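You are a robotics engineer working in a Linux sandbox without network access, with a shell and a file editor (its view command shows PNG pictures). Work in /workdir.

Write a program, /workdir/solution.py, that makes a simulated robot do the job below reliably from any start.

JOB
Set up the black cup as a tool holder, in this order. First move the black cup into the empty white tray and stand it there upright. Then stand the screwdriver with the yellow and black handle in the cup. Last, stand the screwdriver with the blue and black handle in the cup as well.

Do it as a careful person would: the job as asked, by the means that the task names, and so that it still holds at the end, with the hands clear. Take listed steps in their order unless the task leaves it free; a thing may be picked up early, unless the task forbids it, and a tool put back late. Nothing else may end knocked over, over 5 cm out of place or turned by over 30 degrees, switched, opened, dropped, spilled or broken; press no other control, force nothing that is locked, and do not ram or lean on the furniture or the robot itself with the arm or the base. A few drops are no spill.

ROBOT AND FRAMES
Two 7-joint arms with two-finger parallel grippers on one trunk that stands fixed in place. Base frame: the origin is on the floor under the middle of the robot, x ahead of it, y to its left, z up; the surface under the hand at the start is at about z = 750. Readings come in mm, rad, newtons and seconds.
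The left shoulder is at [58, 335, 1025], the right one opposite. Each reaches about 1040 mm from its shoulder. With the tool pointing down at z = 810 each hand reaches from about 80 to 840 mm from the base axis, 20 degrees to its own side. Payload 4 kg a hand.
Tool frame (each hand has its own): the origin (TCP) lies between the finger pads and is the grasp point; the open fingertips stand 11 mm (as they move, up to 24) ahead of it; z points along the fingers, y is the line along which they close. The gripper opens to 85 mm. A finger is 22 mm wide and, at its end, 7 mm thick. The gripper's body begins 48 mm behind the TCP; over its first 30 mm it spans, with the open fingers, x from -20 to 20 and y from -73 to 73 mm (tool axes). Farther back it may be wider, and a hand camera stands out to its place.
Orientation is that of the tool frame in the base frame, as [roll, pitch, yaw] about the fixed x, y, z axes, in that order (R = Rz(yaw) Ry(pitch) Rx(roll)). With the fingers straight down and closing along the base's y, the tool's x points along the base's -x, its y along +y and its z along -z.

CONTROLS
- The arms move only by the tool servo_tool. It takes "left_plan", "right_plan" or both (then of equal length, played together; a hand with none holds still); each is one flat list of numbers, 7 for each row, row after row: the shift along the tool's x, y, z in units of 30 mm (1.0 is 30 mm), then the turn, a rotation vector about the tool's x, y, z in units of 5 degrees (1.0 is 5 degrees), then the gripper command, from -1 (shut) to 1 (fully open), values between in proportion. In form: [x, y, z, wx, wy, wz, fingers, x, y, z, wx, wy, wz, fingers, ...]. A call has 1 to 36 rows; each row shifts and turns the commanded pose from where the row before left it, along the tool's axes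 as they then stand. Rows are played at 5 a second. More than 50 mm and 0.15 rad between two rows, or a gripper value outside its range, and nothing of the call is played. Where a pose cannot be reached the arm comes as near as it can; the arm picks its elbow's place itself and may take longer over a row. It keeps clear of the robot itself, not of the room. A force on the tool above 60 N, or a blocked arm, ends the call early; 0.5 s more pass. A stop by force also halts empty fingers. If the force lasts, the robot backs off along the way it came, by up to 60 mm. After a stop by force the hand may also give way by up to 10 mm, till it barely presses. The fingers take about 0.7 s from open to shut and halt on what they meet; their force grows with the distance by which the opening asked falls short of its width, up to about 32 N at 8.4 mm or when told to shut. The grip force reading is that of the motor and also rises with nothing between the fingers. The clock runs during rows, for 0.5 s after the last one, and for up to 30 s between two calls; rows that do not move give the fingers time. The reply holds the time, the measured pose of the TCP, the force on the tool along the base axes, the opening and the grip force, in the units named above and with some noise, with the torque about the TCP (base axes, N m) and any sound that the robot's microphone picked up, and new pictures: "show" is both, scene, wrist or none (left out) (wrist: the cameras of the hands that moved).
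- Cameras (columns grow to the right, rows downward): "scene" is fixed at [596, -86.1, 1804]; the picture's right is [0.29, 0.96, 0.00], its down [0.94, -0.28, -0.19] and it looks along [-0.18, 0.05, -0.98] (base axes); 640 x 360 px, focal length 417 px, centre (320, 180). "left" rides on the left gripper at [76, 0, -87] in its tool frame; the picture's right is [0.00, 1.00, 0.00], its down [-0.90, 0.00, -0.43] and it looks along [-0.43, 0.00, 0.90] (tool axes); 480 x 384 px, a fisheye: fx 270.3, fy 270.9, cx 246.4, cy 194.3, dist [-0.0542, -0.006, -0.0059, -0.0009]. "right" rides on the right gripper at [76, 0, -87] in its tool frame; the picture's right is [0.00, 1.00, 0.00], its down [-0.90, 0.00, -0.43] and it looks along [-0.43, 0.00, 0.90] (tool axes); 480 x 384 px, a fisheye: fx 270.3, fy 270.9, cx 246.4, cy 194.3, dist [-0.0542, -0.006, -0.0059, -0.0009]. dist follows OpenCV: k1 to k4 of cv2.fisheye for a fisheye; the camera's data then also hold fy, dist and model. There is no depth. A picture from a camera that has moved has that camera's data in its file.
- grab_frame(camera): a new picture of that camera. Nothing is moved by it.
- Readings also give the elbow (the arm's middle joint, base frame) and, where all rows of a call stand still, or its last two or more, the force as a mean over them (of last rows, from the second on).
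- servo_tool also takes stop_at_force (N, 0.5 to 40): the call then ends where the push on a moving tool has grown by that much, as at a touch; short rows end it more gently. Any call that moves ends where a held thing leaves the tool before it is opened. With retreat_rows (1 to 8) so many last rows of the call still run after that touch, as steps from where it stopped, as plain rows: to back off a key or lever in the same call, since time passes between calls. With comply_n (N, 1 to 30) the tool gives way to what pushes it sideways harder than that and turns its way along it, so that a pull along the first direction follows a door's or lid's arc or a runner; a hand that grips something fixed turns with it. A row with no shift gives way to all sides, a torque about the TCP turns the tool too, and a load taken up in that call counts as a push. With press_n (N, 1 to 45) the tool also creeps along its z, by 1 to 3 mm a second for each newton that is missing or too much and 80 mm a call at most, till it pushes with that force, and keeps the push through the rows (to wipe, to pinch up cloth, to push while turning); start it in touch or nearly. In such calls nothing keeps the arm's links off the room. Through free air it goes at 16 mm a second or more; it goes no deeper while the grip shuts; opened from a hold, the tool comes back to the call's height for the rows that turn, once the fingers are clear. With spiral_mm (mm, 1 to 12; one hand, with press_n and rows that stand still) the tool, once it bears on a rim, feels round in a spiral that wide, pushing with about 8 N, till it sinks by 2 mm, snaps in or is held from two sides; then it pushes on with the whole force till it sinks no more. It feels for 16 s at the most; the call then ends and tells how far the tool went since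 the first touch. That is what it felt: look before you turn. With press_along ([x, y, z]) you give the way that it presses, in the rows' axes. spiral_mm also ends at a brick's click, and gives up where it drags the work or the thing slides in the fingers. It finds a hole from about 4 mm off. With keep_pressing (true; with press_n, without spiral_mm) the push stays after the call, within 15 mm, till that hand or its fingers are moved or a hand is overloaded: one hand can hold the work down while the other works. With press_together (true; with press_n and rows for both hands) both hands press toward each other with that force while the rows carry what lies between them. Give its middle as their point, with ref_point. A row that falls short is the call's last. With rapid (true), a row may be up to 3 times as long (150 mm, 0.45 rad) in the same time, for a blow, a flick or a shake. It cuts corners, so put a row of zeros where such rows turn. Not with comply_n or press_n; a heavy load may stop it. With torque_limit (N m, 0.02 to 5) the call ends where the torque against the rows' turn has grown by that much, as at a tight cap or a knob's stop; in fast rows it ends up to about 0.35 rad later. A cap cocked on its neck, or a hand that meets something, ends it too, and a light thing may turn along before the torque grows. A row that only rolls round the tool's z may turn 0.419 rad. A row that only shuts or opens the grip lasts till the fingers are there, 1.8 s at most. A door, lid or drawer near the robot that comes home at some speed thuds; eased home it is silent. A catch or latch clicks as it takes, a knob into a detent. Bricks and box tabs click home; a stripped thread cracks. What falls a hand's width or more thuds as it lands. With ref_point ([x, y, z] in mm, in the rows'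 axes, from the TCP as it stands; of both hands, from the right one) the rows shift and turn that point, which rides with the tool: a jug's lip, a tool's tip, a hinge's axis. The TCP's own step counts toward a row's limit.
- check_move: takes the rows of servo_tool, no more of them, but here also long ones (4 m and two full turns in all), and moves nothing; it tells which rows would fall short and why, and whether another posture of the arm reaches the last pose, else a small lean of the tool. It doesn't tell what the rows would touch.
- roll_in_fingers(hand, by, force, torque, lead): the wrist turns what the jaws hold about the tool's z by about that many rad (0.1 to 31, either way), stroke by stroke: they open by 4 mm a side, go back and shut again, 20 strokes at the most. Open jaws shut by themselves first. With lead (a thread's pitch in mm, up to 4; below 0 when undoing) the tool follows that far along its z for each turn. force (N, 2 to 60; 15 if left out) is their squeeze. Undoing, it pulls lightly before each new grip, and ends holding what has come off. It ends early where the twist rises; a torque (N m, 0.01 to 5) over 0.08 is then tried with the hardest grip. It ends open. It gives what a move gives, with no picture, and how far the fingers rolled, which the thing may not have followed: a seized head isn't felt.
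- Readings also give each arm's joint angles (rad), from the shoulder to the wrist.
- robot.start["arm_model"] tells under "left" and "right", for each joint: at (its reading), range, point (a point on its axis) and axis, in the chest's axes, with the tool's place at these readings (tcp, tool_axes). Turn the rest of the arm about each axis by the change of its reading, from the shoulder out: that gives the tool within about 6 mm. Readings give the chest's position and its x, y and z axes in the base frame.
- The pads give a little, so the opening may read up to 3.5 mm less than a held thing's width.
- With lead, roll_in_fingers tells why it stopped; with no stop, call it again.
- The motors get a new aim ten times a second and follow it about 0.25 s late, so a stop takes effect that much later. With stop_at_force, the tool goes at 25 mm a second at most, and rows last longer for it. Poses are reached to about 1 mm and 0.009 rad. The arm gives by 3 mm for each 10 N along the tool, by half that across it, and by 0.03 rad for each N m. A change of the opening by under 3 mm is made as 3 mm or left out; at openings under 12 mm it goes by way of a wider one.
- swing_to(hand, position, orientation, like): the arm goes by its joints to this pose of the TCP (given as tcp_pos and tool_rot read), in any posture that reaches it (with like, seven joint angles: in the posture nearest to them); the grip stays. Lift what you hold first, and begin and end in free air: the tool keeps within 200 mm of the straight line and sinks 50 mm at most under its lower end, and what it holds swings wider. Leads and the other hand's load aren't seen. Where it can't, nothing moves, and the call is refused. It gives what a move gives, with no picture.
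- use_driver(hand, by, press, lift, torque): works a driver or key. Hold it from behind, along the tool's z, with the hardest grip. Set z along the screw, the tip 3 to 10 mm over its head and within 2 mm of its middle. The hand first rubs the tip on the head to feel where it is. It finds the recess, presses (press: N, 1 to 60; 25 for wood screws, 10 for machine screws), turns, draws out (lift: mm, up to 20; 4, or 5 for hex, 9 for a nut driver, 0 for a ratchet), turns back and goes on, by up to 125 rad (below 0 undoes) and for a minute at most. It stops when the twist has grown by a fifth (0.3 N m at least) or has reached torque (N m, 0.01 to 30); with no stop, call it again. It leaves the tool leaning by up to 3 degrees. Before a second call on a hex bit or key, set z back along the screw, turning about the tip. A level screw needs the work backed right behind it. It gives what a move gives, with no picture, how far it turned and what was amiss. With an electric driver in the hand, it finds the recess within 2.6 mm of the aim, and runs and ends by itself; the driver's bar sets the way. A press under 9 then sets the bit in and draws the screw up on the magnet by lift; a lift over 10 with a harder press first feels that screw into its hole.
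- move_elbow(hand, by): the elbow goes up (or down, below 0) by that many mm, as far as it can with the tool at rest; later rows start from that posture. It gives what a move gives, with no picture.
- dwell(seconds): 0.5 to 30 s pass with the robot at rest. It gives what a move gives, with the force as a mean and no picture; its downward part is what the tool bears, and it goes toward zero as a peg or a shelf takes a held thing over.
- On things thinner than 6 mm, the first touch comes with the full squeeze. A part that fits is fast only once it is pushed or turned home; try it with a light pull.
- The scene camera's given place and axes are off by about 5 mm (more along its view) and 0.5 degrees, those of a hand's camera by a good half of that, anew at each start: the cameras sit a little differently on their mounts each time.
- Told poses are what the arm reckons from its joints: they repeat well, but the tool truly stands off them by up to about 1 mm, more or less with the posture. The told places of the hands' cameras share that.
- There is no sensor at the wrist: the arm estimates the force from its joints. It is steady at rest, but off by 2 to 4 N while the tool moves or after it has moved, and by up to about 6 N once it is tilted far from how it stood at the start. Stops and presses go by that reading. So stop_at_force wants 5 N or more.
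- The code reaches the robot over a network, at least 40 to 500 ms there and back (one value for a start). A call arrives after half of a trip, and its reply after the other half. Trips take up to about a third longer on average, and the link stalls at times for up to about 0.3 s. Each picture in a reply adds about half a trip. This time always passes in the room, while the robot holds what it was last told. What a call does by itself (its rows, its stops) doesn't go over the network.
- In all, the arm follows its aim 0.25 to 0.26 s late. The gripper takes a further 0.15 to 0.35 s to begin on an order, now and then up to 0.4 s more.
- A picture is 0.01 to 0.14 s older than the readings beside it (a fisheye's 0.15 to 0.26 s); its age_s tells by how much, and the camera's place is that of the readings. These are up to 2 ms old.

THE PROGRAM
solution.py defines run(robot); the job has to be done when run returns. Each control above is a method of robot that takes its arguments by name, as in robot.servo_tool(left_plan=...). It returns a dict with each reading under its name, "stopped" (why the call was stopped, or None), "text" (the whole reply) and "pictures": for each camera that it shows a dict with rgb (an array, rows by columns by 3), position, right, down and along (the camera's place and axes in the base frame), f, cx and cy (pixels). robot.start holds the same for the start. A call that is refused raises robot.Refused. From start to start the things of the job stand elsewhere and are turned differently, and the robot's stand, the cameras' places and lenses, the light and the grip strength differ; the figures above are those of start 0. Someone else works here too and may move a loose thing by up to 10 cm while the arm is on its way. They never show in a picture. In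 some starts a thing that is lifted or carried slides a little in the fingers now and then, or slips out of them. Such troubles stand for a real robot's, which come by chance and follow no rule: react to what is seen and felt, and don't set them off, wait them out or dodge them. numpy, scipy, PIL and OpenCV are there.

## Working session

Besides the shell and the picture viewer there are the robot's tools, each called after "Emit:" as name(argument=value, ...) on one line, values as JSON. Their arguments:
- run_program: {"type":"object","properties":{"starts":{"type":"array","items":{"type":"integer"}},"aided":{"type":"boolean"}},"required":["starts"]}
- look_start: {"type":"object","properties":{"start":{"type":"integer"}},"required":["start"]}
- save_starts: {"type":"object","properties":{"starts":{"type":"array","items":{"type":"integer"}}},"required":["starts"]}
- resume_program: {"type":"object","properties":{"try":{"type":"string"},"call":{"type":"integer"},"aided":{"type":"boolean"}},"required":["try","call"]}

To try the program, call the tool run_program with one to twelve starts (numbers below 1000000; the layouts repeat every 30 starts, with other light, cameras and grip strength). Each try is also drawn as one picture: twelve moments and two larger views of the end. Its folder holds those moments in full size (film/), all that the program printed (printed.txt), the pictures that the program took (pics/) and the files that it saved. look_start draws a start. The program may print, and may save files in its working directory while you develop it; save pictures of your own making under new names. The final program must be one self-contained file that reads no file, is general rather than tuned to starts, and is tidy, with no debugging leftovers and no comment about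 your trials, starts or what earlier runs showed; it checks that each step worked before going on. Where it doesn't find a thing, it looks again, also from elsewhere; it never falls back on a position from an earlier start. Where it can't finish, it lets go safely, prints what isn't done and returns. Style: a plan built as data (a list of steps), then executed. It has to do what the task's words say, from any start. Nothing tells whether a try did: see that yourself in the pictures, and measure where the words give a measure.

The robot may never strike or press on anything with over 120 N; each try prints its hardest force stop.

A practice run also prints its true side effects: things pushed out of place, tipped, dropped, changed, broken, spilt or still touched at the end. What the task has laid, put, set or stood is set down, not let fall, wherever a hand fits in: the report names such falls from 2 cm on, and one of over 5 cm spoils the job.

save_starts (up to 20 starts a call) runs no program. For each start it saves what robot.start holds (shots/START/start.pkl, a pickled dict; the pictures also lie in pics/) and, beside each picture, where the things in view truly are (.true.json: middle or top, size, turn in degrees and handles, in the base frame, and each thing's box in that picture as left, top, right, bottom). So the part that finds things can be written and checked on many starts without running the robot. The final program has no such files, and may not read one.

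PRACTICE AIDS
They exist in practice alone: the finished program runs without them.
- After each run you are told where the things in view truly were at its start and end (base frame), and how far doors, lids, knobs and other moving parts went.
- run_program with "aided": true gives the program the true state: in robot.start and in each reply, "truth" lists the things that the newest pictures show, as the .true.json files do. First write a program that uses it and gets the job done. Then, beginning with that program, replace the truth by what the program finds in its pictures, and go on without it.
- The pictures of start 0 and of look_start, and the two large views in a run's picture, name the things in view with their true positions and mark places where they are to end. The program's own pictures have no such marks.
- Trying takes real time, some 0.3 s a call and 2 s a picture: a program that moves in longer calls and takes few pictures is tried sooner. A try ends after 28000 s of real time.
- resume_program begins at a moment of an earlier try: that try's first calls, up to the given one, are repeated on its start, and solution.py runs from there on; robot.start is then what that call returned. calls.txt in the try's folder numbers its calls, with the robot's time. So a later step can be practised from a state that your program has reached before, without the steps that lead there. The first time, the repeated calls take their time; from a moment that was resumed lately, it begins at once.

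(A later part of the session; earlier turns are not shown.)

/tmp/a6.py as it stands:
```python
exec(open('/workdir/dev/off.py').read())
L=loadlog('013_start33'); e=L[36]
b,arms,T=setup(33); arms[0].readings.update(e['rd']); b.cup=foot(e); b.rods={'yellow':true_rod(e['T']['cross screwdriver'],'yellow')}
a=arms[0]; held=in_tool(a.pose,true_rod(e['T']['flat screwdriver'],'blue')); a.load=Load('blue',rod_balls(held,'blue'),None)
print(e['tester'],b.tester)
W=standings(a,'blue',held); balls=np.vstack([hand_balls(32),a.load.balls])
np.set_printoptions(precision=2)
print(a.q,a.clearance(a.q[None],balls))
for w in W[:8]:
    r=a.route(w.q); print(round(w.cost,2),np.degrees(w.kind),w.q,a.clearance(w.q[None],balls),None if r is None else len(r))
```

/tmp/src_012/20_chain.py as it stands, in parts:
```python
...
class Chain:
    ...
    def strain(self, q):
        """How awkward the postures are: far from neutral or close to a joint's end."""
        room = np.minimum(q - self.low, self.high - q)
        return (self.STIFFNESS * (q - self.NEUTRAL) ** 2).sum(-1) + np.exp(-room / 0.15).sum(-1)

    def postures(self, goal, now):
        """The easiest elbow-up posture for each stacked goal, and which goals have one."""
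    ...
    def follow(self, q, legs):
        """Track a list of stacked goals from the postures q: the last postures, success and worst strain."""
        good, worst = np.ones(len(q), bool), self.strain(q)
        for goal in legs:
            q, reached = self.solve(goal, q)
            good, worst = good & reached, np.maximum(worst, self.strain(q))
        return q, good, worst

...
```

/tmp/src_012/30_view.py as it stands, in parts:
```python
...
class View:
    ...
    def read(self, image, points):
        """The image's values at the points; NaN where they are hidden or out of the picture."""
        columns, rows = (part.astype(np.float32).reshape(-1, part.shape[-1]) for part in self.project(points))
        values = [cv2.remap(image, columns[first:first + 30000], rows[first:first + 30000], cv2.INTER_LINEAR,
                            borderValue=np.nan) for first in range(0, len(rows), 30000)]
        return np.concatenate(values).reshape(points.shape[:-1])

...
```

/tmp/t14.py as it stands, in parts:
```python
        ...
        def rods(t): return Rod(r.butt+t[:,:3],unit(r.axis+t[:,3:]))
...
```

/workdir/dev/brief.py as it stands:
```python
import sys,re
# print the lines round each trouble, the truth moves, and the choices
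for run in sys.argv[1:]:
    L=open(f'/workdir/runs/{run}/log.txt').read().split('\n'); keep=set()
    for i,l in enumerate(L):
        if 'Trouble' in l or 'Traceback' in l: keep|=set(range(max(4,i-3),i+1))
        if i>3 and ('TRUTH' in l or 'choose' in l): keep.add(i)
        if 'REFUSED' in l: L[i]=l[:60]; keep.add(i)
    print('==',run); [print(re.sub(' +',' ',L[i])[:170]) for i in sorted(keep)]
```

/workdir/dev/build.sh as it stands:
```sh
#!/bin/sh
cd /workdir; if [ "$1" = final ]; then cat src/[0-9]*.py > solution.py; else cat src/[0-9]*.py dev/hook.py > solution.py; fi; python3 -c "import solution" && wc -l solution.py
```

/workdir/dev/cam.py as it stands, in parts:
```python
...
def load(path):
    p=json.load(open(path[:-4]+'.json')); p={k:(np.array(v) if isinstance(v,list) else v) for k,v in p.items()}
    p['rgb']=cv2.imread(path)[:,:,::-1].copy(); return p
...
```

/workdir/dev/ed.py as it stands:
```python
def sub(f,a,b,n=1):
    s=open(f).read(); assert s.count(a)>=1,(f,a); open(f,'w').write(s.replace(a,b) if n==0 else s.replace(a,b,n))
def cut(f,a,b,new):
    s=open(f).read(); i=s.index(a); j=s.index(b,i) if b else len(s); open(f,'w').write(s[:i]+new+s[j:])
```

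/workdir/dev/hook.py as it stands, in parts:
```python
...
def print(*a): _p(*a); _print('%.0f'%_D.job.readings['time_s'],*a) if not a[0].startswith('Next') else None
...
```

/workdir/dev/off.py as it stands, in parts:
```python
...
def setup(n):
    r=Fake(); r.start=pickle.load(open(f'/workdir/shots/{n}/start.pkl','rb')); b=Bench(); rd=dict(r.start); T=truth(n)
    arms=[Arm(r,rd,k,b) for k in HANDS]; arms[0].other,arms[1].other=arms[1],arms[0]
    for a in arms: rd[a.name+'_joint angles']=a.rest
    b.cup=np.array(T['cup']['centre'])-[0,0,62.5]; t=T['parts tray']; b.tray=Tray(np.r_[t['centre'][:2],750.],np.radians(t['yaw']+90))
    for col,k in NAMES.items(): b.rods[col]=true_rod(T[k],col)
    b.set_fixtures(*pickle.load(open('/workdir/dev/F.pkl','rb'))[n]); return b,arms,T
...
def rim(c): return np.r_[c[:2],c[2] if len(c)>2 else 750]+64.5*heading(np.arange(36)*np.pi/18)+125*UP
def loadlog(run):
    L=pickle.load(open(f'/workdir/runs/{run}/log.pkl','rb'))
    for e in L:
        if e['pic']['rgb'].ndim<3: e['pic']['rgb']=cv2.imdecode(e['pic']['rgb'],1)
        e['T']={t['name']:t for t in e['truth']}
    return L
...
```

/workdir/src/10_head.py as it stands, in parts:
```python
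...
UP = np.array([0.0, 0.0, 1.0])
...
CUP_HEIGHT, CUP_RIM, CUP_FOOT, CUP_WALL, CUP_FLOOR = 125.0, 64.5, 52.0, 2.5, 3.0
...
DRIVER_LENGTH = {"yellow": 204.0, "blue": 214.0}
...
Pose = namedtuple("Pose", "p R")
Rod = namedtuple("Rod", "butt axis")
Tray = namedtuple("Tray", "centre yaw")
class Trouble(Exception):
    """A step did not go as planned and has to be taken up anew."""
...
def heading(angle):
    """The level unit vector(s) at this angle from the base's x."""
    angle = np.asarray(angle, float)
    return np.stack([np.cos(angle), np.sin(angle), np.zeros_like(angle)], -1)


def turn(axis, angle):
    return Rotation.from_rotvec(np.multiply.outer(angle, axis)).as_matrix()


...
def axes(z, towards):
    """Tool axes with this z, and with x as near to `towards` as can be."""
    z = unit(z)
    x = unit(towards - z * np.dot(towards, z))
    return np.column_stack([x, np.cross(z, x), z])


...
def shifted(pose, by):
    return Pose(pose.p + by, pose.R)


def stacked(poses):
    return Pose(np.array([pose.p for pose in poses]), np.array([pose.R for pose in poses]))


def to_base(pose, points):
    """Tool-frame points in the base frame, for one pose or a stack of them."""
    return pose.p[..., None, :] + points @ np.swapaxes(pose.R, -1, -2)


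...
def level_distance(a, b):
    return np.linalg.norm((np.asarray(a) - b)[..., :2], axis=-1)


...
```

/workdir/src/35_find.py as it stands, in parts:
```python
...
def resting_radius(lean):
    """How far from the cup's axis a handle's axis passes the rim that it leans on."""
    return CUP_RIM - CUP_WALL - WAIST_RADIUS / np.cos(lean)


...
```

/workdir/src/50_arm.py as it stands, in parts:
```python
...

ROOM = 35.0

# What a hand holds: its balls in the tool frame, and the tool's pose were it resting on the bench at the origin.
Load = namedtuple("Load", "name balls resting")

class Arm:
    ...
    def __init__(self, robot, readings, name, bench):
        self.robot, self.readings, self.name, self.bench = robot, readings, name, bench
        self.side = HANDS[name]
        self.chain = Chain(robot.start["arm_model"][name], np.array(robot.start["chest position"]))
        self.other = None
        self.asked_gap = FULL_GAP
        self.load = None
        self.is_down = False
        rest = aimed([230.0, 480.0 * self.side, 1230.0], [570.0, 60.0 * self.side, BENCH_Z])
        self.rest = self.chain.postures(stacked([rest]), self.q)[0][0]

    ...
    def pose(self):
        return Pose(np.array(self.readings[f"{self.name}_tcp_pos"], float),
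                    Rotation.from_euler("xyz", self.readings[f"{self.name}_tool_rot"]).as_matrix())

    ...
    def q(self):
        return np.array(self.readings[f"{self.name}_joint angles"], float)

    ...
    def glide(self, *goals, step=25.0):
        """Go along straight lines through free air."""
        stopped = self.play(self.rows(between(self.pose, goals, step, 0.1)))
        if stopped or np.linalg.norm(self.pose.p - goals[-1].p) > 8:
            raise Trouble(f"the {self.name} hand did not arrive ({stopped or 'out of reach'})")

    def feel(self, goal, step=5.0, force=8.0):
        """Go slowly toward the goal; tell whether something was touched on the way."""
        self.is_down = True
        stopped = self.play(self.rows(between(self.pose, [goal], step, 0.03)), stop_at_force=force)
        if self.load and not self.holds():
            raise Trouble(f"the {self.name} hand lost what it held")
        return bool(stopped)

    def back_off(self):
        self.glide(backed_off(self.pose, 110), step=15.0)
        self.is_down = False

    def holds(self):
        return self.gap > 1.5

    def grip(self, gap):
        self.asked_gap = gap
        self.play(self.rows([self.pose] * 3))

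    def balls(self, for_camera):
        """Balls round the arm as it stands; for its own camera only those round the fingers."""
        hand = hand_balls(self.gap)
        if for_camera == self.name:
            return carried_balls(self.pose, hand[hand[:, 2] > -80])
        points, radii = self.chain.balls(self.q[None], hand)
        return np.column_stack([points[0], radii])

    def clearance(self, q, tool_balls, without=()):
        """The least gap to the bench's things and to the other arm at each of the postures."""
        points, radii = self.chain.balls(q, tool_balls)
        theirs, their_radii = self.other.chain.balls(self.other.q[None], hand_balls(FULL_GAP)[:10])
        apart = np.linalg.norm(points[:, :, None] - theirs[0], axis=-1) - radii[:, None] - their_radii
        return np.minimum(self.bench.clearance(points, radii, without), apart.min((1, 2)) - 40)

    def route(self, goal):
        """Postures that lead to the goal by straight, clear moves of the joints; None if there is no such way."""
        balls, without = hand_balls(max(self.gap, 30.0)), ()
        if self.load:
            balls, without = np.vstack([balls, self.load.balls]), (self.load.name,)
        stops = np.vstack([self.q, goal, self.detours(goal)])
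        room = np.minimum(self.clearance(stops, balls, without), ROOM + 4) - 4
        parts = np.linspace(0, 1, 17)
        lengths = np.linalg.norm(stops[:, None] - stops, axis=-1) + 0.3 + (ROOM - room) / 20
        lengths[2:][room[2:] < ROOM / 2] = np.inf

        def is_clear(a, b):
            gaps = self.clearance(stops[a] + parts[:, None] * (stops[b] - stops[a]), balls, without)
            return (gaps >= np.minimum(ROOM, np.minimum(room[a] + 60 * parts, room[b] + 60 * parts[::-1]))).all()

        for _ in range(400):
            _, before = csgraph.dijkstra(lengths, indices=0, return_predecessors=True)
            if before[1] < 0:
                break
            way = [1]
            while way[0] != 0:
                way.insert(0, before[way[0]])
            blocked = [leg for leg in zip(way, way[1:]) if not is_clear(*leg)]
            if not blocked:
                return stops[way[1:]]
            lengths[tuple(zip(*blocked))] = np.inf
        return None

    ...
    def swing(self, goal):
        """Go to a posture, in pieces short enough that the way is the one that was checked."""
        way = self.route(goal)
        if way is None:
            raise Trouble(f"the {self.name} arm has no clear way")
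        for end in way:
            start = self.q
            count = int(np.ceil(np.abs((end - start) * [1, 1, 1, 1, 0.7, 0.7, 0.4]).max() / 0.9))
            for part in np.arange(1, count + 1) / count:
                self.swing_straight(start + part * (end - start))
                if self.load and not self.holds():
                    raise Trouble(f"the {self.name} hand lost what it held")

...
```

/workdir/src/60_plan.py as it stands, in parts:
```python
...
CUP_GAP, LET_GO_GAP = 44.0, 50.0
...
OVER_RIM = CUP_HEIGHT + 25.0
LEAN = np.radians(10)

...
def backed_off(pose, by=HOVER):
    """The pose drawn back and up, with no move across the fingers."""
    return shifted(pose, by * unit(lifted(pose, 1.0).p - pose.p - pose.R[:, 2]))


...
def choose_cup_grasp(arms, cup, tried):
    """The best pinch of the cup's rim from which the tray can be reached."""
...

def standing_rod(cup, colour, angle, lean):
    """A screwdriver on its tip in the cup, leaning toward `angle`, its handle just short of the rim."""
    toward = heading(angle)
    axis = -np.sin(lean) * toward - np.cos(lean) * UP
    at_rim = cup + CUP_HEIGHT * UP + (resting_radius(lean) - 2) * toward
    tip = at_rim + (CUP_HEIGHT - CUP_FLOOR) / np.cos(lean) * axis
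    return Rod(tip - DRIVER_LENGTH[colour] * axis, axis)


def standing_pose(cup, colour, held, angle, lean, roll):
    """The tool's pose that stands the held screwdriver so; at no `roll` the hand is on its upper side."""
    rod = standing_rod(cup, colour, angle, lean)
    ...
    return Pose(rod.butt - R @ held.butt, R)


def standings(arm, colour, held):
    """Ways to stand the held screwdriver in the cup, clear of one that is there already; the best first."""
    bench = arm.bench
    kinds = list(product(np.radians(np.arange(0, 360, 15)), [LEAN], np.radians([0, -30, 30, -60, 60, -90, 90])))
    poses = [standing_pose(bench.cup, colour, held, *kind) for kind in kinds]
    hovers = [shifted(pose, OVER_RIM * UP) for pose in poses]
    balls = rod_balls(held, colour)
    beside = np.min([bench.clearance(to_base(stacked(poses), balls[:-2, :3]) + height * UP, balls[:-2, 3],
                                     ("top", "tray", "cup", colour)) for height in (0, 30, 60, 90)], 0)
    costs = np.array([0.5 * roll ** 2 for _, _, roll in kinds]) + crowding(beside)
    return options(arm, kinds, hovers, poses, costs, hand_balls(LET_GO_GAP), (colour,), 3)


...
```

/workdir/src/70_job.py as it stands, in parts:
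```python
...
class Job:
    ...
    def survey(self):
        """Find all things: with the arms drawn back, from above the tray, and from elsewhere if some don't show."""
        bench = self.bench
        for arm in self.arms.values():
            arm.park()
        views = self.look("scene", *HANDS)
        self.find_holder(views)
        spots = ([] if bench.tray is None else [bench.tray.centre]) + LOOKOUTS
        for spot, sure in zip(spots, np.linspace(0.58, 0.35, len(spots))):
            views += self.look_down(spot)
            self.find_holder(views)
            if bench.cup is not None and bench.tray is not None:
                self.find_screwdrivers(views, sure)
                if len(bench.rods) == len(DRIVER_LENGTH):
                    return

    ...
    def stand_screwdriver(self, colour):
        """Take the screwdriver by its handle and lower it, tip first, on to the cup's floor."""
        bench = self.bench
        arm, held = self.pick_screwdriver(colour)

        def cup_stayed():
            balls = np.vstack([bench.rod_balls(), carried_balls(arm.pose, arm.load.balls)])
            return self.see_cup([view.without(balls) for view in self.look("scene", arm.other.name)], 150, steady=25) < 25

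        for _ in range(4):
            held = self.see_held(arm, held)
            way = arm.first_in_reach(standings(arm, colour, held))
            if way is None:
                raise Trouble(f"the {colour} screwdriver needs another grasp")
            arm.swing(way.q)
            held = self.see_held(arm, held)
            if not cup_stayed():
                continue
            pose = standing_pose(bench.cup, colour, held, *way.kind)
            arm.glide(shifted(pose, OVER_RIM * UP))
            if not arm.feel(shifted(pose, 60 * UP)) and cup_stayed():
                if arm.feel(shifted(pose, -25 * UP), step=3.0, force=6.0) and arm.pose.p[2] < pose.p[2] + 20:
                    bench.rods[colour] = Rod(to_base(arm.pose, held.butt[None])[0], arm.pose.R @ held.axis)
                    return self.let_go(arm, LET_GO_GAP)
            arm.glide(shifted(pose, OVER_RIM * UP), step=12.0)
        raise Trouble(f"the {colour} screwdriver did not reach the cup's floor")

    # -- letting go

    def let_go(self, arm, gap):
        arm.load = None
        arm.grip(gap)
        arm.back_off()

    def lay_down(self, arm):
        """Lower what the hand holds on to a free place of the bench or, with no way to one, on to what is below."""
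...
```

```bash
cd /workdir; sed 's/  */ /g' runs/014_start40/log.txt | cut -c1-230 | sed -n '5,26p'; python3 /tmp/a5.py 014; sed 's/  */ /g' runs/014_start36/log.txt | cut -c1-200 | tail -18;  python3 dev/brief.py 014_start45 014_start44
```

```text
 29.3 find_cup [984.4 39.4 750. ] err [-6.6 10.4] v0.72 [pic 2, 3.2s]
 29.3 find_tray [591.1 8.9 750. ] err [-8.9 6.9] [pic 2, 7.0s]
 50.5 find_cup [982.9 33. 750. ] err [-8.1 4. ] v0.77 [pic 3, 7.4s]
 50.5 find_tray [597.2 4.4 750. ] err [-2.8 2.4] [pic 3, 9.9s]
 50.5 find_standing yellow None [pic 3, 0.0s]
 50.5 find_standing blue None [pic 3, 0.0s]
 50.5 find_lying yellow [478.5 415. 766.8] v0.78 err [-0.8 2.1 1.8] 3° [pic 3, 22.0s]
 50.5 find_lying blue [ 702.7 -109.4 766.8] v0.83 err [-2.8 3. 1.8] 3° [pic 3, 20.7s]
 50.5 Next: stand the black cup in the white tray.
 50.5 choose_cup_grasp left [240. 48.] c2.4 [pic 3, 10.0s]
 76.4 find_cup [991.9 27.3 750. ] err [ 0.9 -1.7] v0.78 [pic 4, 0.3s]
 78.6 find_cup [995.4 25.5 750. ] err [ 4.4 -3.5] v0.81 [pic 5, 0.3s]
 78.6 #19 servo_tool left [952.4 -21.4 886. ] gap 44.0 F [-1.2, -0.4, -0.9] ['left hand out of reach, approached as far as the arm can: row 9 (row 9: joint 4 at its end']
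 84.4 Trouble: the tray is out of the hand's reach.
 84.4 #21 servo_tool left [949.9 -20.9 922.2] gap 0.0 F [-0.4, -0.3, -1.1] stopped in row 5 (left hand): the held thing left the tool; the comman ['left hand out of reach, approached as far as the arm can: row 4 (row 4: joint 4 at
 94.2 Trouble: the left hand lost what it held.
 94.2 let_go left [ 717.1 236.2 1134.6] cup
 94.2 TRUTH cup [1002.0, 40.0, 813.0] yaw 53.0 tilt 0
 96.3 #24 servo_tool left [ 711.1 250.8 1187.8] gap 44.0 F [0.8, 0.3, -0.8] ['left hand out of reach, approached as far as the arm can: row 5 (row 5: joint 4 at its end']
 98.4 Trouble: the left hand did not arrive (out of reach).
 98.4 #25 servo_tool left [ 710. 251.6 1190.5] gap 44.0 F [0.6, 0.0, -0.4] ['left hand out of reach, approached as far as the arm can: row 1 (row 1: joint 4 at its end']
 99.5 Trouble: the left hand did not arrive (out of reach).
4:35 y gap   3 lean 12 skew  -1 tipz  2 roll  5 -> lean 16 turned    2 cupmove  0 | end 15 
4:35 b gap   8 lean 12 skew   3 tipz  2 roll 27 -> lean 16 turned   -3 cupmove  0 | end 16 
4:36 y gap   7 lean 12 skew  -5 tipz  3 roll  6 -> lean 16 turned   -0 cupmove  0 | end 17 
4:36 b gap  -4 lean  9 skew  -5 tipz 14 roll 30 -> lean  8 turned   -0 cupmove  0 | end  8 
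4:37 y gap   1 lean 13 skew   6 tipz  3 roll  3 -> lean 13 turned   -1 cupmove  0 | end 13 
4:37 b gap  -1 lean 12 skew  14 tipz  2 roll 34 -> lean 12 turned   -0 cupmove  3 | end 12 
4:38 y gap   1 lean 12 skew   5 tipz  3 roll  4 -> lean 11 turned   -1 cupmove  0 | end 11 
4:38 b gap  -1 lean  7 skew  14 tipz  1 roll 52 -> lean  8 turned   -1 cupmove  0 | end  8 
4:39 y gap   1 lean 13 skew  -4 tipz  4 roll  3 -> lean 13 turned    0 cupmove  0 | end 13 
4:39 b gap   1 lean 12 skew -34 tipz  3 roll 25 -> lean 12 turned    0 cupmove  0 | end 12 
4:41 y gap  -2 lean 11 skew   3 tipz  3 roll  7 -> lean 11 turned    0 cupmove  3 | end 11 
4:41 b gap   5 lean 12 skew -19 tipz  3 roll 38 -> lean 12 turned    0 cupmove  0 | end 12 
4:42 y gap  -2 lean 12 skew  -1 tipz  2 roll  4 -> lean 12 turned   -0 cupmove  2 | end 12 
4:42 b gap   2 lean 10 skew -16 tipz  3 roll 63 -> lean 11 turned   -1 cupmove  0 | end 11 
4:43 y gap   3 lean 13 skew   9 tipz  4 roll  3 -> lean 16 turned    5 cupmove  0 | end 16 
4:43 b gap   5 lean 12 skew  -9 tipz  2 roll 28 -> lean 14 turned    0 cupmove  0 | end 14 
4:44 y gap   5 lean 13 skew -12 tipz  4 roll  6 -> lean 14 turned   -3 cupmove  0 | end 14 
4:44 b gap  -0 lean  9 skew   8 tipz 13 roll 21 -> lean 32 turned  154 cupmove  5 | end 32 ***
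4:45 y gap  -1 lean 13 skew  -8 tipz  3 roll  2 -> lean 12 turned    1 cupmove  1 | end 12 
4:45 b gap   5 lean 10 skew  16 tipz  1 roll 63 -> lean 13 turned   -4 cupmove  0 | end 13 
4:46 y gap   7 lean 13 skew  -6 tipz  4 roll  4 -> lean 16 turned    0 cupmove  0 | end 15 
4:46 b gap   4 lean 12 skew  -4 tipz  3 roll 27 -> lean 13 turned   -1 cupmove  0 | end 13 
 310.2 find_lying blue [ 475.1 -392.1 766.8] v0.80 err [-3.2 -0.5 1.8] 3° [pic 34, 0.5s]
 312.4 find_lying blue [ 475.5 -393.2 766.8] v0.70 err [-2.8 -1.7 1.8] 2° [pic 35, 0.2s]
 312.4 #105 servo_tool right [ 507.4 -380. 779.8] gap 56.4 F [-0.3, 2.2, 0.1] 
 320.5 find_slide assumed (-36 -0 -5 30°) slide -1 true (-35 1 -0 27°) [pic 36, 0.1s]
 329.6 find_slide assumed (-36 -0 -5 30°) slide -6 true (-37 1 -7 33°) [pic 37, 0.1s]
 329.6 find_cup [608.1 5.3 754. ] err [-4.9 7.3] v0.76 [pic 39, 0.2s]
 332.7 #116 servo_tool right [629.2 -48.7 995.8] gap 32.0 F [-0.1, 0.7, -2.0] 
 337.5 find_cup [608.5 4.7 754. ] err [-4.5 6.7] v0.76 [pic 41, 0.4s]
 337.5 #119 servo_tool right [628.4 -49.8 951. ] gap 32.0 F [-1.3, 0.8, 0.0] stopped in row 19 (right hand): the force on the tool changed by as mu 
 343.7 let_go right [628.4 -49.8 951. ] blue
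 343.7 TRUTH flat screwdriver [639.0, -48.0, 877.0] yaw 109.0 tilt 83
 362.2 find_cup [616.2 -1.1 750. ] err [3.2 0.9] v0.75 [pic 44, 0.9s]
 362.2 find_tray [619.8 4.6 750. ] err [3.8 1.6] [pic 44, 1.5s]
 383.5 find_cup [614. -4.7 750. ] err [ 1. -2.7] v0.80 [pic 45, 1.3s]
 383.5 find_tray [620.2 3.8 750. ] err [4.2 0.8] [pic 45, 1.9s]
 383.5 find_standing yellow [608.5 64.9 956.1] v0.72 err [-0.5 -2.2 -1. ] 3° [pic 45, 0.3s]
 383.5 find_standing blue [643.8 -70. 967.9] v0.61 err [ 0.6 -9.7 -15.3] 3° [pic 45, 0.3s]
 383.5 The job is done.
== 014_start45
 44.2 choose_cup_grasp right [270. 25.] c0.7 [pic 3, 13.5s]
 88.0 TRUTH cup [315.0, 33.0, 817.0] yaw -132.0 tilt 0
 119.0 choose_grasp right s42 g56 b38 w1 r0 c0.9 [pic 15, 8.6s]
 171.9 TRUTH cross screwdriver [282.0, 63.0, 860.0] yaw -50.0 tilt 78
 199.3 choose_grasp left s42 g56 b10 w1 r0 c3.3 [pic 27, 14.1s]
 219.6 REFUSED swing_to it found no way there; nothing moved
 219.6 #83 servo_tool left [ 331.6 -282.5 860.5] gap 56.3 F [0.0, 1.1, 0.4] ['left hand out of reach, approached as far as the arm can: row 18 (row 18: the arm would me']
 224.0 Trouble: the left hand did not arrive (out of reach).
 250.3 choose_grasp right s42 g56 b20 w1 r12 c3.4 [pic 31, 26.2s]
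 310.5 TRUTH flat screwdriver [350.0, 60.0, 863.0] yaw -135.0 tilt 86
== 014_start44
 45.6 choose_cup_grasp right [270. 42.] c1.7 [pic 3, 17.4s]
 72.0 TRUTH cup [943.0, -84.0, 813.0] yaw 15.0 tilt 0
 88.0 TRUTH cup [526.0, -152.0, 817.0] yaw 45.0 tilt 0
 118.8 choose_grasp right s42 g56 b45 w1 r0 c0.8 [pic 15, 10.5s]
 173.2 TRUTH cross screwdriver [558.0, -180.0, 860.0] yaw 126.0 tilt 76
 206.4 choose_grasp left s42 g56 b38 w1 r0 c1.3 [pic 27, 10.2s]
 226.7 TRUTH flat screwdriver [541.0, -515.0, 765.0] yaw -39.0 tilt 22
 228.3 TRUTH flat screwdriver [537.0, -524.0, 765.0] yaw -37.0 tilt 1
 228.3 find_lying blue [ 473.7 -413.8 766.8] v0.77 err [22.2 45.8 3.7] 4° [pic 29, 0.7s]
 228.3 Trouble: the blue screwdriver has moved.
 228.3 TRUTH flat screwdriver [528.0, -541.0, 765.0] yaw -36.0 tilt 0
 256.9 choose_grasp right s42 g56 b30 w1 r0 c1.7 [pic 33, 5.2s]
 303.7 TRUTH cup [526.0, -157.0, 817.0] yaw 48.0 tilt 0
 303.7 TRUTH flat screwdriver [524.0, -179.0, 842.0] yaw 112.0 tilt 122
```

```bash
cd /workdir; cat > /tmp/a7.py <<'E'
exec(open('/workdir/dev/off.py').read())
np.set_printoptions(precision=2)
b,arms,T=setup(10); a=arms[0]; print(a.robot.start['arm_model']['left']['range'], a.chain.point, a.chain.tcp)
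L=loadlog('014_start40')
for e in L[3:]: print(e['tag'],e['rd']['left_joint angles'],e['rd']['left_tcp_pos'])
for cup in ([983,33,750],[995,25,750],[1030,25,750],[1060,25,750]):
    b.cup=np.array(cup,float); b.tray=Tray(np.array([600,2,750.]),0.)
    try:
        c=choose_cup_grasp(arms,b.cup,[]); q=c.arm.chain.follow(c.q[None],[stacked([c.pose])])[0][0]; print(cup,c.arm.name,np.degrees(c.kind[:2]),c.cost,c.q,q)
    except Trouble as t: print(cup,t)
E
python3 /tmp/a7.py; grep -h "#19 \|#20 \|#21 " runs/014_start40/log.txt; grep -n "" runs/014_start40/calls.txt | sed -n '19,23p' | cut -c1-400; grep -h "#83 " runs/014_start45/log.txt
```

```text
[[-3.05433, 3.05433], [-2.19911, 2.19911], [-3.05433, 3.05433], [0.03491, 2.53073], [-3.05433, 3.05433], [-2.04204, 2.04204], [-3.05433, 3.05433]] [[  59.9  329.8  896.5]
 [  58.8  335.1 1024.9]
 [  79.1  345.9 1234.1]
 [  98.7  344.6 1443.7]
 [ 293.8  271.  1441.2]
 [ 394.   236.5 1439.8]
 [ 394.   236.3 1272.4]] [ 394.1  236.4 1130.3]
look_down [-0.761, -0.101, 0.028, 1.618, -0.4, 1.777, -1.726] [301.7, 404.9, 1179.1]
pick_cup [0.291, 1.145, -0.101, 0.578, -0.14, 0.6, 0.311] [918.3, -1.9, 946.3]
pick_cup [0.309, 1.281, -0.084, 0.351, -0.136, 0.698, 0.291] [937.6, -12.5, 919.5]
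[983, 33, 750] left [90. 53.] 2.485078078204806 [ 0.41  1.09  0.19  0.76  0.35  0.45 -0.65] [ 0.38  1.28  0.18  0.55  0.34  0.47 -0.64]
[995, 25, 750] left [90. 53.] 2.6233578511432993 [ 0.41  1.14  0.17  0.65  0.34  0.51 -0.63] [ 0.37  1.35  0.15  0.38  0.32  0.56 -0.6 ]
[1030, 25, 750] left [90. 63.] 3.7147551528664304 [ 0.46  1.19  0.34  0.7   0.48  0.28 -0.9 ] [ 0.37  1.43  0.25  0.32  0.46  0.4  -0.81]
[1060, 25, 750] no hand can take the cup to the tray
  78.6   #19 servo_tool left [952.4 -21.4 886. ] gap 44.0 F [-1.2, -0.4, -0.9]  ['left hand out of reach, approached as far as the arm can: row 9 (row 9: joint 4 at its end']
  84.4   #21 servo_tool left [949.9 -20.9 922.2] gap 0.0 F [-0.4, -0.3, -1.1] stopped in row 5 (left hand): the held thing left the tool; the comman ['left hand out of reach, approached as far as the arm can: row 4 (row 4: joint 4 at its end']
19:19 82.1 s servo_tool
20:20 84.4 s servo_tool
21:21 86.7 s servo_tool
22:22 94.2 s swing_to
23:23 96.3 s servo_tool
 219.6   #83 servo_tool left [ 331.6 -282.5  860.5] gap 56.3 F [0.0, 1.1, 0.4]  ['left hand out of reach, approached as far as the arm can: row 18 (row 18: the arm would me']
```

```bash
cd /workdir; grep -h "REFUSED" runs/01[234]_*/log.txt | sed 's/  */ /g' | cut -c1-520; grep -l REFUSED runs/01[234]_*/log.txt; grep -h "TRUTH cup" -H runs/0[01]*/log.txt | awk '{gsub(/[\[\],]/,""); r=$1; x=$5;y=$6; if (r==pr && (x-px)^2+(y-py)^2>400 && x>640) print r,px,py,"->",x,y; pr=r;px=x;py=y}' | cut -c6-
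```

```text
 225.4 REFUSED swing_to it found no way there; nothing moved {'hand': 'right', 'position': [695.699016392166, -335.60891188536846, 1186.1743917026363], 'like': [0.06990083715157391, 0.22810339615173458, -0.038664938619495576, 1.5018664522744913, 0.43323066379132014, 0.6032001362425603, -1.493001968174168], 'orientation': [-2.3746707581743607, -0.4733520656034438, -1.32917844398075]} [array([-0.7, -0.1, 0.1, 1.6, -0.4, 1.8, -1.7]), array([-0.3, 0.2, 0.1, 1.7, 1.4, -0.3, -1.4])]
 160.2 REFUSED swing_to it found no way there; nothing moved {'hand': 'left', 'position': [674.6126381903484, 422.3743630360812, 1174.203279716141], 'like': [-0.16865177757844346, 0.13846321735898282, -0.003238342451949913, 1.8790801961191645, 1.311762484960382, -0.02986826917060803, -1.2601622656867721], 'orientation': [-3.0617649398054505, -1.1304228224482997, 0.045081386827289904]} [array([-0.5, 0. , 0.1, 2.2, 2.2, -0.8, -1.2]), array([-0.7, -0.1, 0.1, 1.6, -0.4, 1.8, -1.7])]
 164.2 REFUSED swing_to it found no way there; nothing moved {'hand': 'left', 'position': [648.9468535920663, 276.4254258998783, 1107.2401426556569], 'like': [0.16869644484311308, 0.2539264347179656, -0.07247668490389983, 1.594160392238329, 0.45052496992076385, 0.703263461658784, -1.3023245313735445], 'orientation': [2.700102492045593, -0.5445406848540515, 0.9364828609755548]} [array([-0.2, 0.1, 0. , 1.9, 1.2, -0. , -1.2]), array([-0.7, -0.1, 0.1, 1.6, -0.4, 1.8, -1.7])]
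 233.0 REFUSED swing_to it found no way there; nothing moved {'hand': 'right', 'position': [622.4731489822872, 125.71713450427387, 1204.7317522368442], 'like': [0.3374088153987769, 0.6463531321185046, -0.05722520198366174, 1.6934791640550486, 0.8580526215664924, -1.1875188783175772, -0.7480675793557455], 'orientation': [-0.7377896894375726, -1.296510955678833, -1.2128827965015354]} [array([-0.7, -0.1, 0.1, 1.6, -0.4, 1.8, -1.7]), array([ 0.1, 0.5, -0.2, 1.6, 0.4, -0.2, -0.2])]
 318.1 REFUSED swing_to it found no way there; nothing moved {'hand': 'right', 'position': [466.5721103565424, 72.96991506833092, 1139.3962482100874], 'like': [0.2912081416464438, 0.2225964890504742, -0.09813737270603434, 1.9777038788416412, 1.5074179412293818, -0.7978342235279494, -0.7386281952976498], 'orientation': [2.481207571683298, -1.1000949172201229, 1.9883956258240756]} [array([-0.6, -0.1, 0.1, 1.6, -0.4, 1.8, -1.7]), array([ 0. , 0.4, -0. , 1.4, 0.9, 0.3, -0.4])]
 329.9 REFUSED swing_to it found no way there; nothing moved {'hand': 'right', 'position': [751.5565437511636, -282.095125272849, 1032.9141544004806], 'like': [0.08613527637277568, 0.47530481235973854, -0.04275982537759798, 1.6538827615531329, 0.7180181710542604, 0.19445985839653968, -1.1821408229244332], 'orientation': [-2.7180238901524993, -0.7840598692546162, -0.5945306607383558]} [array([-0.6, -0.1, 0.2, 1.6, -0.4, 1.8, -1.7]), array([-0.4, 0.3, 0. , 2.3, 2. , -1. , -0.8])]
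 219.6 REFUSED swing_to it found no way there; nothing moved {'hand': 'left', 'position': [318.9702964166815, -292.0934547940392, 853.2967399973124], 'like': [1.2254199948163582, 1.1997813048797272, 0.05044254123924729, 0.42531540804773793, 0.04534558677081124, 1.6215010287624971, -2.4180474714333684], 'orientation': [3.1415926535585297, -0.13954720633641604, 1.2133293046186462]} [array([ 0.6, 0.8, 0.1, 0.8, -0.1, 1.7, -2.2]), array([-0.7, -0.1, 0.1, 1.6, -0.4, 1.8, -1.7])]
runs/012_start20/log.txt
runs/013_start23/log.txt
runs/013_start24/log.txt
runs/013_start25/log.txt
runs/013_start31/log.txt
runs/014_start45/log.txt
010_start9/log.txt: 938.0 -23.0 -> 952.0 36.0
011_start18/log.txt: 843.0 34.0 -> 896.0 -1.0
011_start18/log.txt: 896.0 -1.0 -> 913.0 -12.0
011_start18/log.txt: 913.0 -12.0 -> 884.0 35.0
011_start18/log.txt: 884.0 35.0 -> 646.0 68.0
012_start21/log.txt: 943.0 -42.0 -> 661.0 45.0
013_start22/log.txt: 886.0 -234.0 -> 918.0 -182.0
013_start32/log.txt: 769.0 -21.0 -> 745.0 36.0
013_start33/log.txt: 941.0 -18.0 -> 966.0 -61.0
```

View /workdir/runs/014_start45/film.png

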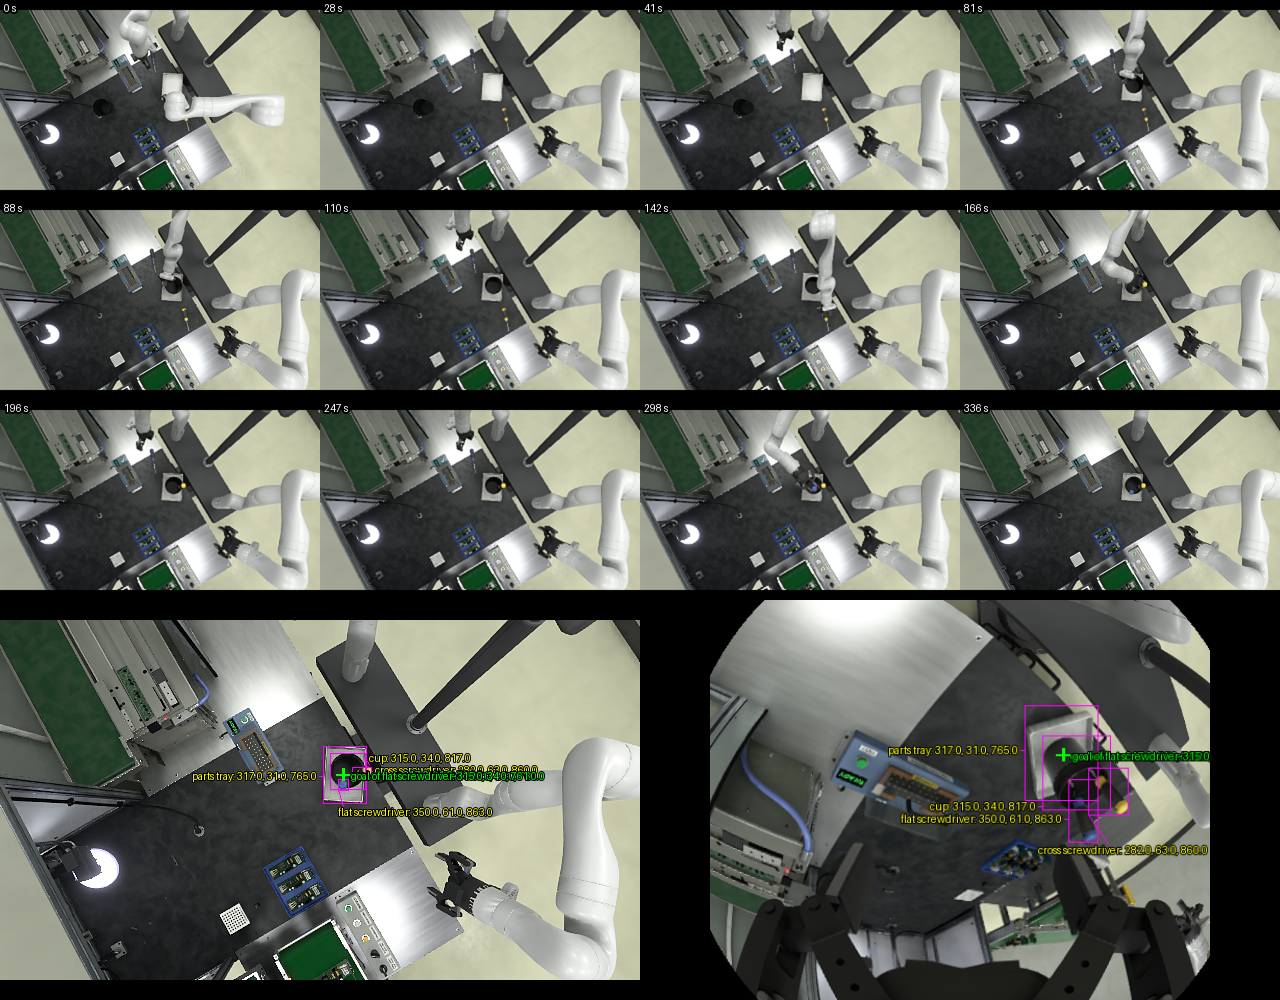

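```bash
cd /workdir; cat > /tmp/e.py <<'E'
exec(open('/workdir/dev/ed.py').read())
f='/workdir/src/20_chain.py'
sub(f,'''        """How awkward the postures are: far from neutral or close to a joint's end."""
        room = np.minimum(q - self.low, self.high - q)
        return (self.STIFFNESS * (q - self.NEUTRAL) ** 2).sum(-1) + np.exp(-room / 0.15).sum(-1)
''','''        """How awkward the postures are: far from neutral, close to a joint's end or stretched out."""
        room = np.minimum(q - self.low, self.high - q)
        stretch = 2 * np.exp(-(q[:, 3] / 0.4) ** 2)
        return (self.STIFFNESS * (q - self.NEUTRAL) ** 2).sum(-1) + np.exp(-room / 0.15).sum(-1) + stretch
''')
f='/workdir/src/50_arm.py'
sub(f,'''            raise Trouble(f"the {self.name} hand lost what it held")
        return bool(stopped)

    def back_off(self):
        self.glide(backed_off(self.pose, 110), step=15.0)
        self.is_down = False
''','''            raise Trouble(f"the {self.name} hand lost what it held")
        if not stopped and np.linalg.norm(self.pose.p - goal.p) > 5:
            raise Trouble(f"the {self.name} hand did not arrive (out of reach)")
        return bool(stopped)

    def back_off(self):
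        """Draw the hand back, if it is down among the things."""
        if self.is_down:
            self.is_down = False
            self.glide(backed_off(self.pose, 110), step=15.0)
''')
sub(f,'''        for end in way:
''','''        self.is_down = False
        for end in way:
''')
cut(f,'''        """The least gap to the bench's things''','''    def route''','''        """The least gap to the bench's things, the other arm and the mast at each of the postures."""
        points, radii = self.chain.balls(q, tool_balls)
        theirs, their_radii = self.other.chain.balls(self.other.q[None], WHOLE_HAND)
        apart = np.minimum((np.linalg.norm(points[:, :, None] - theirs[0], axis=-1) - their_radii).min(2),
                           level_distance(points, 0) - MAST_RADIUS)
        return np.minimum(self.bench.clearance(points, radii, without), (apart - radii).min(1) - 40)

''')
sub(f,'''ROOM = 35.0
''','''ROOM = 35.0
MAST_RADIUS = 25.0
WHOLE_HAND = np.array([(0, 0, -25, 72), (35, 0, -125, 80), (0, 0, -210, 45), (0, 0, -270, 50)], float)
''')
f='/workdir/src/60_plan.py'
cut(f,'def standing_rod','def standings','''def standing_pose(cup, colour, held, angle, roll, lean):
    """The tool's pose that stands the held screwdriver in the cup, leaning toward `angle`.

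    At a lean of LEAN its handle is just short of the rim.  With no `roll` the hand is on its upper side.
    """
    toward = heading(angle)
    tip = cup + CUP_FLOOR * UP + (resting_radius(LEAN) - 2 - (CUP_HEIGHT - CUP_FLOOR) * np.tan(LEAN)) * toward
    axis = -np.sin(lean) * toward - np.cos(lean) * UP
    R = axes(axis, turn(axis, roll) @ toward) @ axes(held.axis, UP).T
    return Pose(tip - DRIVER_LENGTH[colour] * axis - R @ held.butt, R)


''')
sub(f,'''[LEAN], np.radians([0, -30''','''np.radians([0, -30''')
sub(f,'''    poses = [standing_pose(bench.cup, colour, held, *kind) for kind in kinds]
    hovers = [shifted(pose, OVER_RIM * UP) for pose in poses]
''','''    poses = [standing_pose(bench.cup, colour, held, *kind, LEAN) for kind in kinds]
    hovers = [shifted(standing_pose(bench.cup, colour, held, *kind, ENTRY_LEAN), OVER_RIM * UP) for kind in kinds]
''')
sub(f,'for _, _, roll in kinds','for _, roll in kinds')
sub(f,'LEAN = np.radians(10)','ENTRY_LEAN, LEAN = np.radians([3, 10])')
f='/workdir/src/70_job.py'
cut(f,'''            pose = standing_pose(bench.cup, colour, held, *way.kind)''','''    # -- letting go''','''            upright, leaning = (standing_pose(bench.cup, colour, held, *way.kind, lean) for lean in (ENTRY_LEAN, LEAN))
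            arm.glide(shifted(upright, OVER_RIM * UP))
            if not arm.feel(shifted(upright, 60 * UP)) and cup_stayed():
                if arm.feel(shifted(upright, -25 * UP), step=3.0, force=6.0) and arm.pose.p[2] < upright.p[2] + 20:
                    arm.glide(shifted(leaning, (arm.pose.p - upright.p) * UP), step=3.0)
                    bench.rods[colour] = Rod(to_base(arm.pose, held.butt[None])[0], arm.pose.R @ held.axis)
                    return self.let_go(arm, LET_GO_GAP)
            arm.glide(shifted(upright, OVER_RIM * UP), step=12.0)
        raise Trouble(f"the {colour} screwdriver did not reach the cup's floor")

''')
sub(f,'''"""Take the screwdriver by its handle and lower it, tip first, on to the cup's floor."""''','''"""Take the screwdriver by its handle, lower it tip first on to the cup's floor and lean it on the rim."""''')
cut(f,'''        for arm in self.arms.values():
            if arm.load and arm.holds():''','''Step = ''','''        for arm in self.arms.values():
            if arm.load:
                arm.grip(0.0)
                if arm.holds() and arm.pose.p[2] > arm.load.resting.p[2] + 10:
                    self.lay_down(arm)
            if arm.asked_gap == 0.0:
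                self.let_go(arm, max(CUP_GAP, arm.gap + 20))
            arm.back_off()


''')
E
python3 /tmp/e.py; python3 /tmp/a7.py | tail -4; python3 /tmp/a6.py; cat /tmp/t1.py | head -30
```

```text
[983, 33, 750] left [90. 53.] 2.7831476011652443 [ 0.42  1.09  0.2   0.76  0.34  0.45 -0.65] [ 0.38  1.28  0.18  0.55  0.33  0.47 -0.64]
[995, 25, 750] left [90. 58.] 3.2166752088323194 [ 0.47  1.11  0.31  0.81  0.4   0.32 -0.79] [ 0.42  1.3   0.28  0.57  0.38  0.36 -0.77]
[1030, 25, 750] left [240.  63.] 4.713329319397523 [ 0.19  1.2  -0.33  0.71 -0.21  0.2   0.57] [ 0.26  1.44 -0.28  0.34 -0.2   0.32  0.55]
[1060, 25, 750] no hand can take the cup to the tray
[ 782. -304.] [ 782. -308.]
[ 1.28  1.21  0.23  0.55  0.53  1.16 -1.38] [-55.89]
0.65 [30.  0.] [1.02 0.6  0.05 1.15 0.76 1.39 1.51] [45.03] 3
0.72 [60. 30.] [1.02 0.55 0.04 1.25 0.78 1.35 1.45] [45.03] 3
0.74 [45. 30.] [0.98 0.43 0.01 1.45 0.82 1.1  1.58] [45.03] 3
0.82 [30. 30.] [ 0.9   0.33 -0.01  1.6   0.82  0.84  1.79] [45.03] 1
0.83 [15.  0.] [0.99 0.48 0.02 1.36 0.8  1.14 1.64] [45.03] 3
0.83 [75. 30.] [1.03 0.68 0.06 1.01 0.73 1.6  1.34] [45.03] 3
0.96 [15. 30.] [ 0.77  0.27 -0.04  1.69  0.7   0.59  2.13] [45.03] 1
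1.1 [ 0. 60.] [ 0.32  0.32 -0.07  1.64 -0.78  0.69 -1.98] [45.03] 1
exec(open('/workdir/dev/off.py').read())
def show(r): return '%s s%d g%d b%.0f w%d r%.0f c%.1f'%(r.arm.name[0],*r.kind[:2],np.degrees(r.kind[2]),r.kind[3],np.degrees(r.kind[4]),r.cost)
for n in range(int(sys.argv[1]),30,2):
    b,arms,T=setup(n); b.cup=b.tray.centre+4*UP; out=[]
    for col in NAMES:
        t=time.time()
        try:
            c=choose_grasp(arms,b.rods[col],col,[]); s=show(c); t1=time.time()-t; a=c.arm; r1=len(a.route(c.q))
            held=in_tool(c.pose,b.rods[col]); W=standings(a,col,held) if c.kind.station<104 else []
            a.readings[a.name+'_joint angles']=a.chain.follow(c.q[None],[stacked([lifted(c.pose,110)])])[0][0]; a.readings[a.name+'_finger_gap']=33
            a.load=Load(col,rod_balls(held,col),grasp_pose(single(lying_rods(np.zeros((1,3)))),c.kind)); t=time.time()
            r2=len(a.route((W or resting_places(a))[0].q)); out.append('%s %s %.0fs legs %d %d %.1fs'%(s,'' if W else 'REGRASP',t1,r1,r2,time.time()-t))
            b.rods[col]=standing_rod(b.cup,col,W[0].kind[0],.3) if W else b.rods[col]
        except Trouble as e: out.append(str(e).upper())
        for a in arms: a.load=None; a.readings[a.name+'_joint angles']=a.rest
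    print(n,' | '.join(out))
```

```bash
cd /workdir; sed -i 's/b.rods\[col\]=standing_rod(b.cup,col,W\[0\].kind\[0\],.3) if W else b.rods\[col\]/b.rods[col]=Rod(to_base(W[0].pose,held.butt[None])[0],W[0].pose.R@held.axis) if W else b.rods[col]/; s/except Trouble as e/except (Trouble,TypeError) as e/' /tmp/t1.py; export OMP_NUM_THREADS=1 OPENBLAS_NUM_THREADS=1; (python3 /tmp/t1.py 0 > /tmp/o0 & python3 /tmp/t1.py 1 > /tmp/o1; wait); sort -n /tmp/o0 /tmp/o1 | sed 's/  */ /g'; cat /tmp/t15.py
```

```text
0 l s42 g56 b30 w1 r0 c1.9 4s legs 1 2 0.3s | l s42 g56 b30 w1 r0 c2.1 6s legs 2 2 0.1s
1 l s42 g56 b30 w1 r0 c1.9 5s legs 1 2 0.1s | r s42 g56 b45 w1 r0 c2.0 5s legs 1 2 0.6s
2 r s42 g56 b30 w1 r0 c1.8 3s legs 1 2 0.2s | l s42 g56 b30 w1 r0 c2.7 6s legs 2 2 0.2s
3 l s42 g56 b30 w1 r0 c1.6 3s legs 1 2 0.2s | r s42 g56 b30 w1 r0 c2.0 3s legs 1 2 0.2s
4 l s42 g56 b28 w-1 r0 c1.3 2s legs 1 2 0.1s | r s42 g56 b10 w1 r0 c3.2 6s legs 1 3 1.1s
5 r s42 g56 b38 w1 r0 c1.0 2s legs 1 2 0.3s | r s42 g56 b38 w1 r0 c2.1 4s legs 1 2 0.1s
6 r s42 g56 b45 w1 r0 c0.9 2s legs 2 2 0.2s | r s42 g56 b45 w1 r0 c2.0 4s legs 1 3 0.6s
7 l s42 g56 b45 w1 r0 c1.9 2s legs 1 2 0.1s | r s42 g56 b45 w1 r0 c1.3 2s legs 1 3 0.8s
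8 l s42 g56 b30 w1 r0 c1.6 2s legs 1 2 0.1s | r s58 g56 b0 w1 r12 c5.7 4s legs 1 2 0.1s
9 r s42 g56 b45 w1 r0 c0.7 2s legs 2 2 0.2s | r s42 g56 b45 w1 r0 c1.4 3s legs 1 2 0.3s
10 l s42 g56 b28 w-1 r0 c1.3 2s legs 1 2 0.1s | l s58 g56 b0 w1 r12 c5.6 3s legs 2 3 0.8s
11 l s42 g56 b15 w-1 r-12 c2.5 3s legs 1 2 0.1s | r s42 g56 b45 w1 r0 c1.4 2s legs 1 2 0.7s
12 l s42 g56 b28 w-1 r0 c1.3 2s legs 1 2 0.2s | r s42 g56 b20 w1 r0 c2.7 6s legs 1 2 0.6s
13 r s42 g56 b38 w1 r0 c1.1 2s legs 1 2 0.2s | r s42 g56 b38 w1 r0 c1.8 4s legs 1 2 0.5s
14 r s42 g56 b45 w1 r0 c0.8 2s legs 2 2 0.2s | l s42 g56 b45 w1 r0 c1.2 2s legs 1 2 0.1s
15 r s42 g56 b38 w1 r0 c0.9 2s legs 1 2 0.2s | r s42 g56 b20 w1 r12 c3.7 5s legs 1 2 0.4s
16 l s42 g56 b15 w-1 r0 c2.2 3s legs 2 2 0.2s | r s42 g56 b45 w1 r0 c1.3 2s legs 1 3 1.1s
17 l s42 g56 b15 w-1 r0 c1.7 2s legs 1 2 0.2s | r s42 g56 b15 w-1 r0 c2.5 6s legs 1 3 0.8s
18 r s42 g56 b45 w1 r0 c0.8 2s legs 2 2 0.2s | r s42 g56 b15 w-1 r0 c2.5 7s legs 1 2 0.3s
19 l s42 g56 b28 w-1 r0 c1.4 2s legs 1 2 0.1s | l s42 g56 b20 w1 r-12 c2.5 3s legs 2 2 0.4s
20 l s42 g56 b30 w1 r0 c1.6 3s legs 1 2 0.1s | r s42 g56 b45 w1 r0 c1.8 3s legs 1 3 0.8s
21 l s42 g56 b15 w-1 r0 c1.7 2s legs 1 2 0.2s | r s42 g56 b38 w1 r0 c1.7 3s legs 1 3 1.2s
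22 r s42 g56 b45 w1 r0 c1.0 2s legs 1 2 0.2s | r s42 g56 b30 w1 r0 c2.6 6s legs 1 2 0.4s
23 l s42 g56 b45 w1 r0 c2.0 2s legs 1 3 1.6s | r s42 g56 b45 w1 r0 c1.3 4s legs 1 2 0.7s
24 l s42 g56 b10 w1 r0 c2.6 8s legs 1 2 0.3s | r s42 g56 b0 w1 r-12 c4.8 5s legs 1 2 0.2s
25 l s42 g56 b45 w1 r0 c1.3 2s legs 1 2 0.1s | r s42 g56 b-12 w-1 r0 c5.3 5s legs 1 2 0.6s
26 l s42 g56 b15 w-1 r0 c1.7 2s legs 1 2 0.3s | r s42 g56 b38 w1 r0 c1.3 2s legs 1 2 0.4s
27 r s42 g56 b38 w1 r0 c1.2 2s legs 2 2 0.2s | r s42 g56 b45 w1 r0 c1.3 3s legs 1 2 0.2s
28 l s42 g56 b28 w-1 r0 c1.7 3s legs 1 2 0.2s | r s42 g56 b45 w1 r0 c1.5 3s legs 1 2 0.6s
29 l s42 g56 b15 w-1 r12 c3.4 7s legs 1 2 0.3s | r s122 g26 b0 w-1 r0 c7.4 REGRASP 3s legs 1 1 0.7s
exec(open('/workdir/dev/off.py').read())
def show(r): return '%s s%d g%d b%.0f w%d r%.0f c%.1f'%(r.arm.name[0],*r.kind[:2],np.degrees(r.kind[2]),r.kind[3],np.degrees(r.kind[4]),r.cost)
rng=np.random.default_rng(int(sys.argv[1])); res=[]
for k in range(45):
    n=rng.integers(30); b,arms,T=setup(n); b.cup=b.tray.centre+4*UP; col=['yellow','blue'][k%2]; r0=b.rods.pop(col)
    if col=='blue': b.rods['yellow']=standing_rod(b.cup,'yellow',rng.uniform(0,6.3),.3)
    while True:   # tight places only
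        c=r0.butt+52*r0.axis; t=np.r_[c[:2]+rng.uniform(0,.6)*(b.cup-c)[:2]+rng.normal(0,70,2),rng.uniform(-3.2,3.2)]
        r=single(lying_rods(t[None])); B=rod_balls(r,col); g=b.clearance(B[:,:3],B[:,3],('top',))
        if -1<g<12 and b.is_open(B[:6,:3]).all() and (b.beyond_tray(B[:,:3]).max(0)>0).all(): break
    b.rods[col]=r
    try: c=choose_grasp(arms,r,col,[]); res.append('shaft' if c.kind.station>104 else 'handle%d'%(c.cost>6))
    except Trouble as e: res.append('none'); print(n,col,t,'gap %.0f'%g,'tester',b.tester,'cup',b.cup,'fix %.0f'%(b.to_fixtures(B[:,:3])-B[:,3]).min())
print({x:res.count(x) for x in set(res)})
```

```bash
cd /workdir; dev/build.sh; rm -rf runs/009_* runs/010_*
```

```text
1395 solution.py
```

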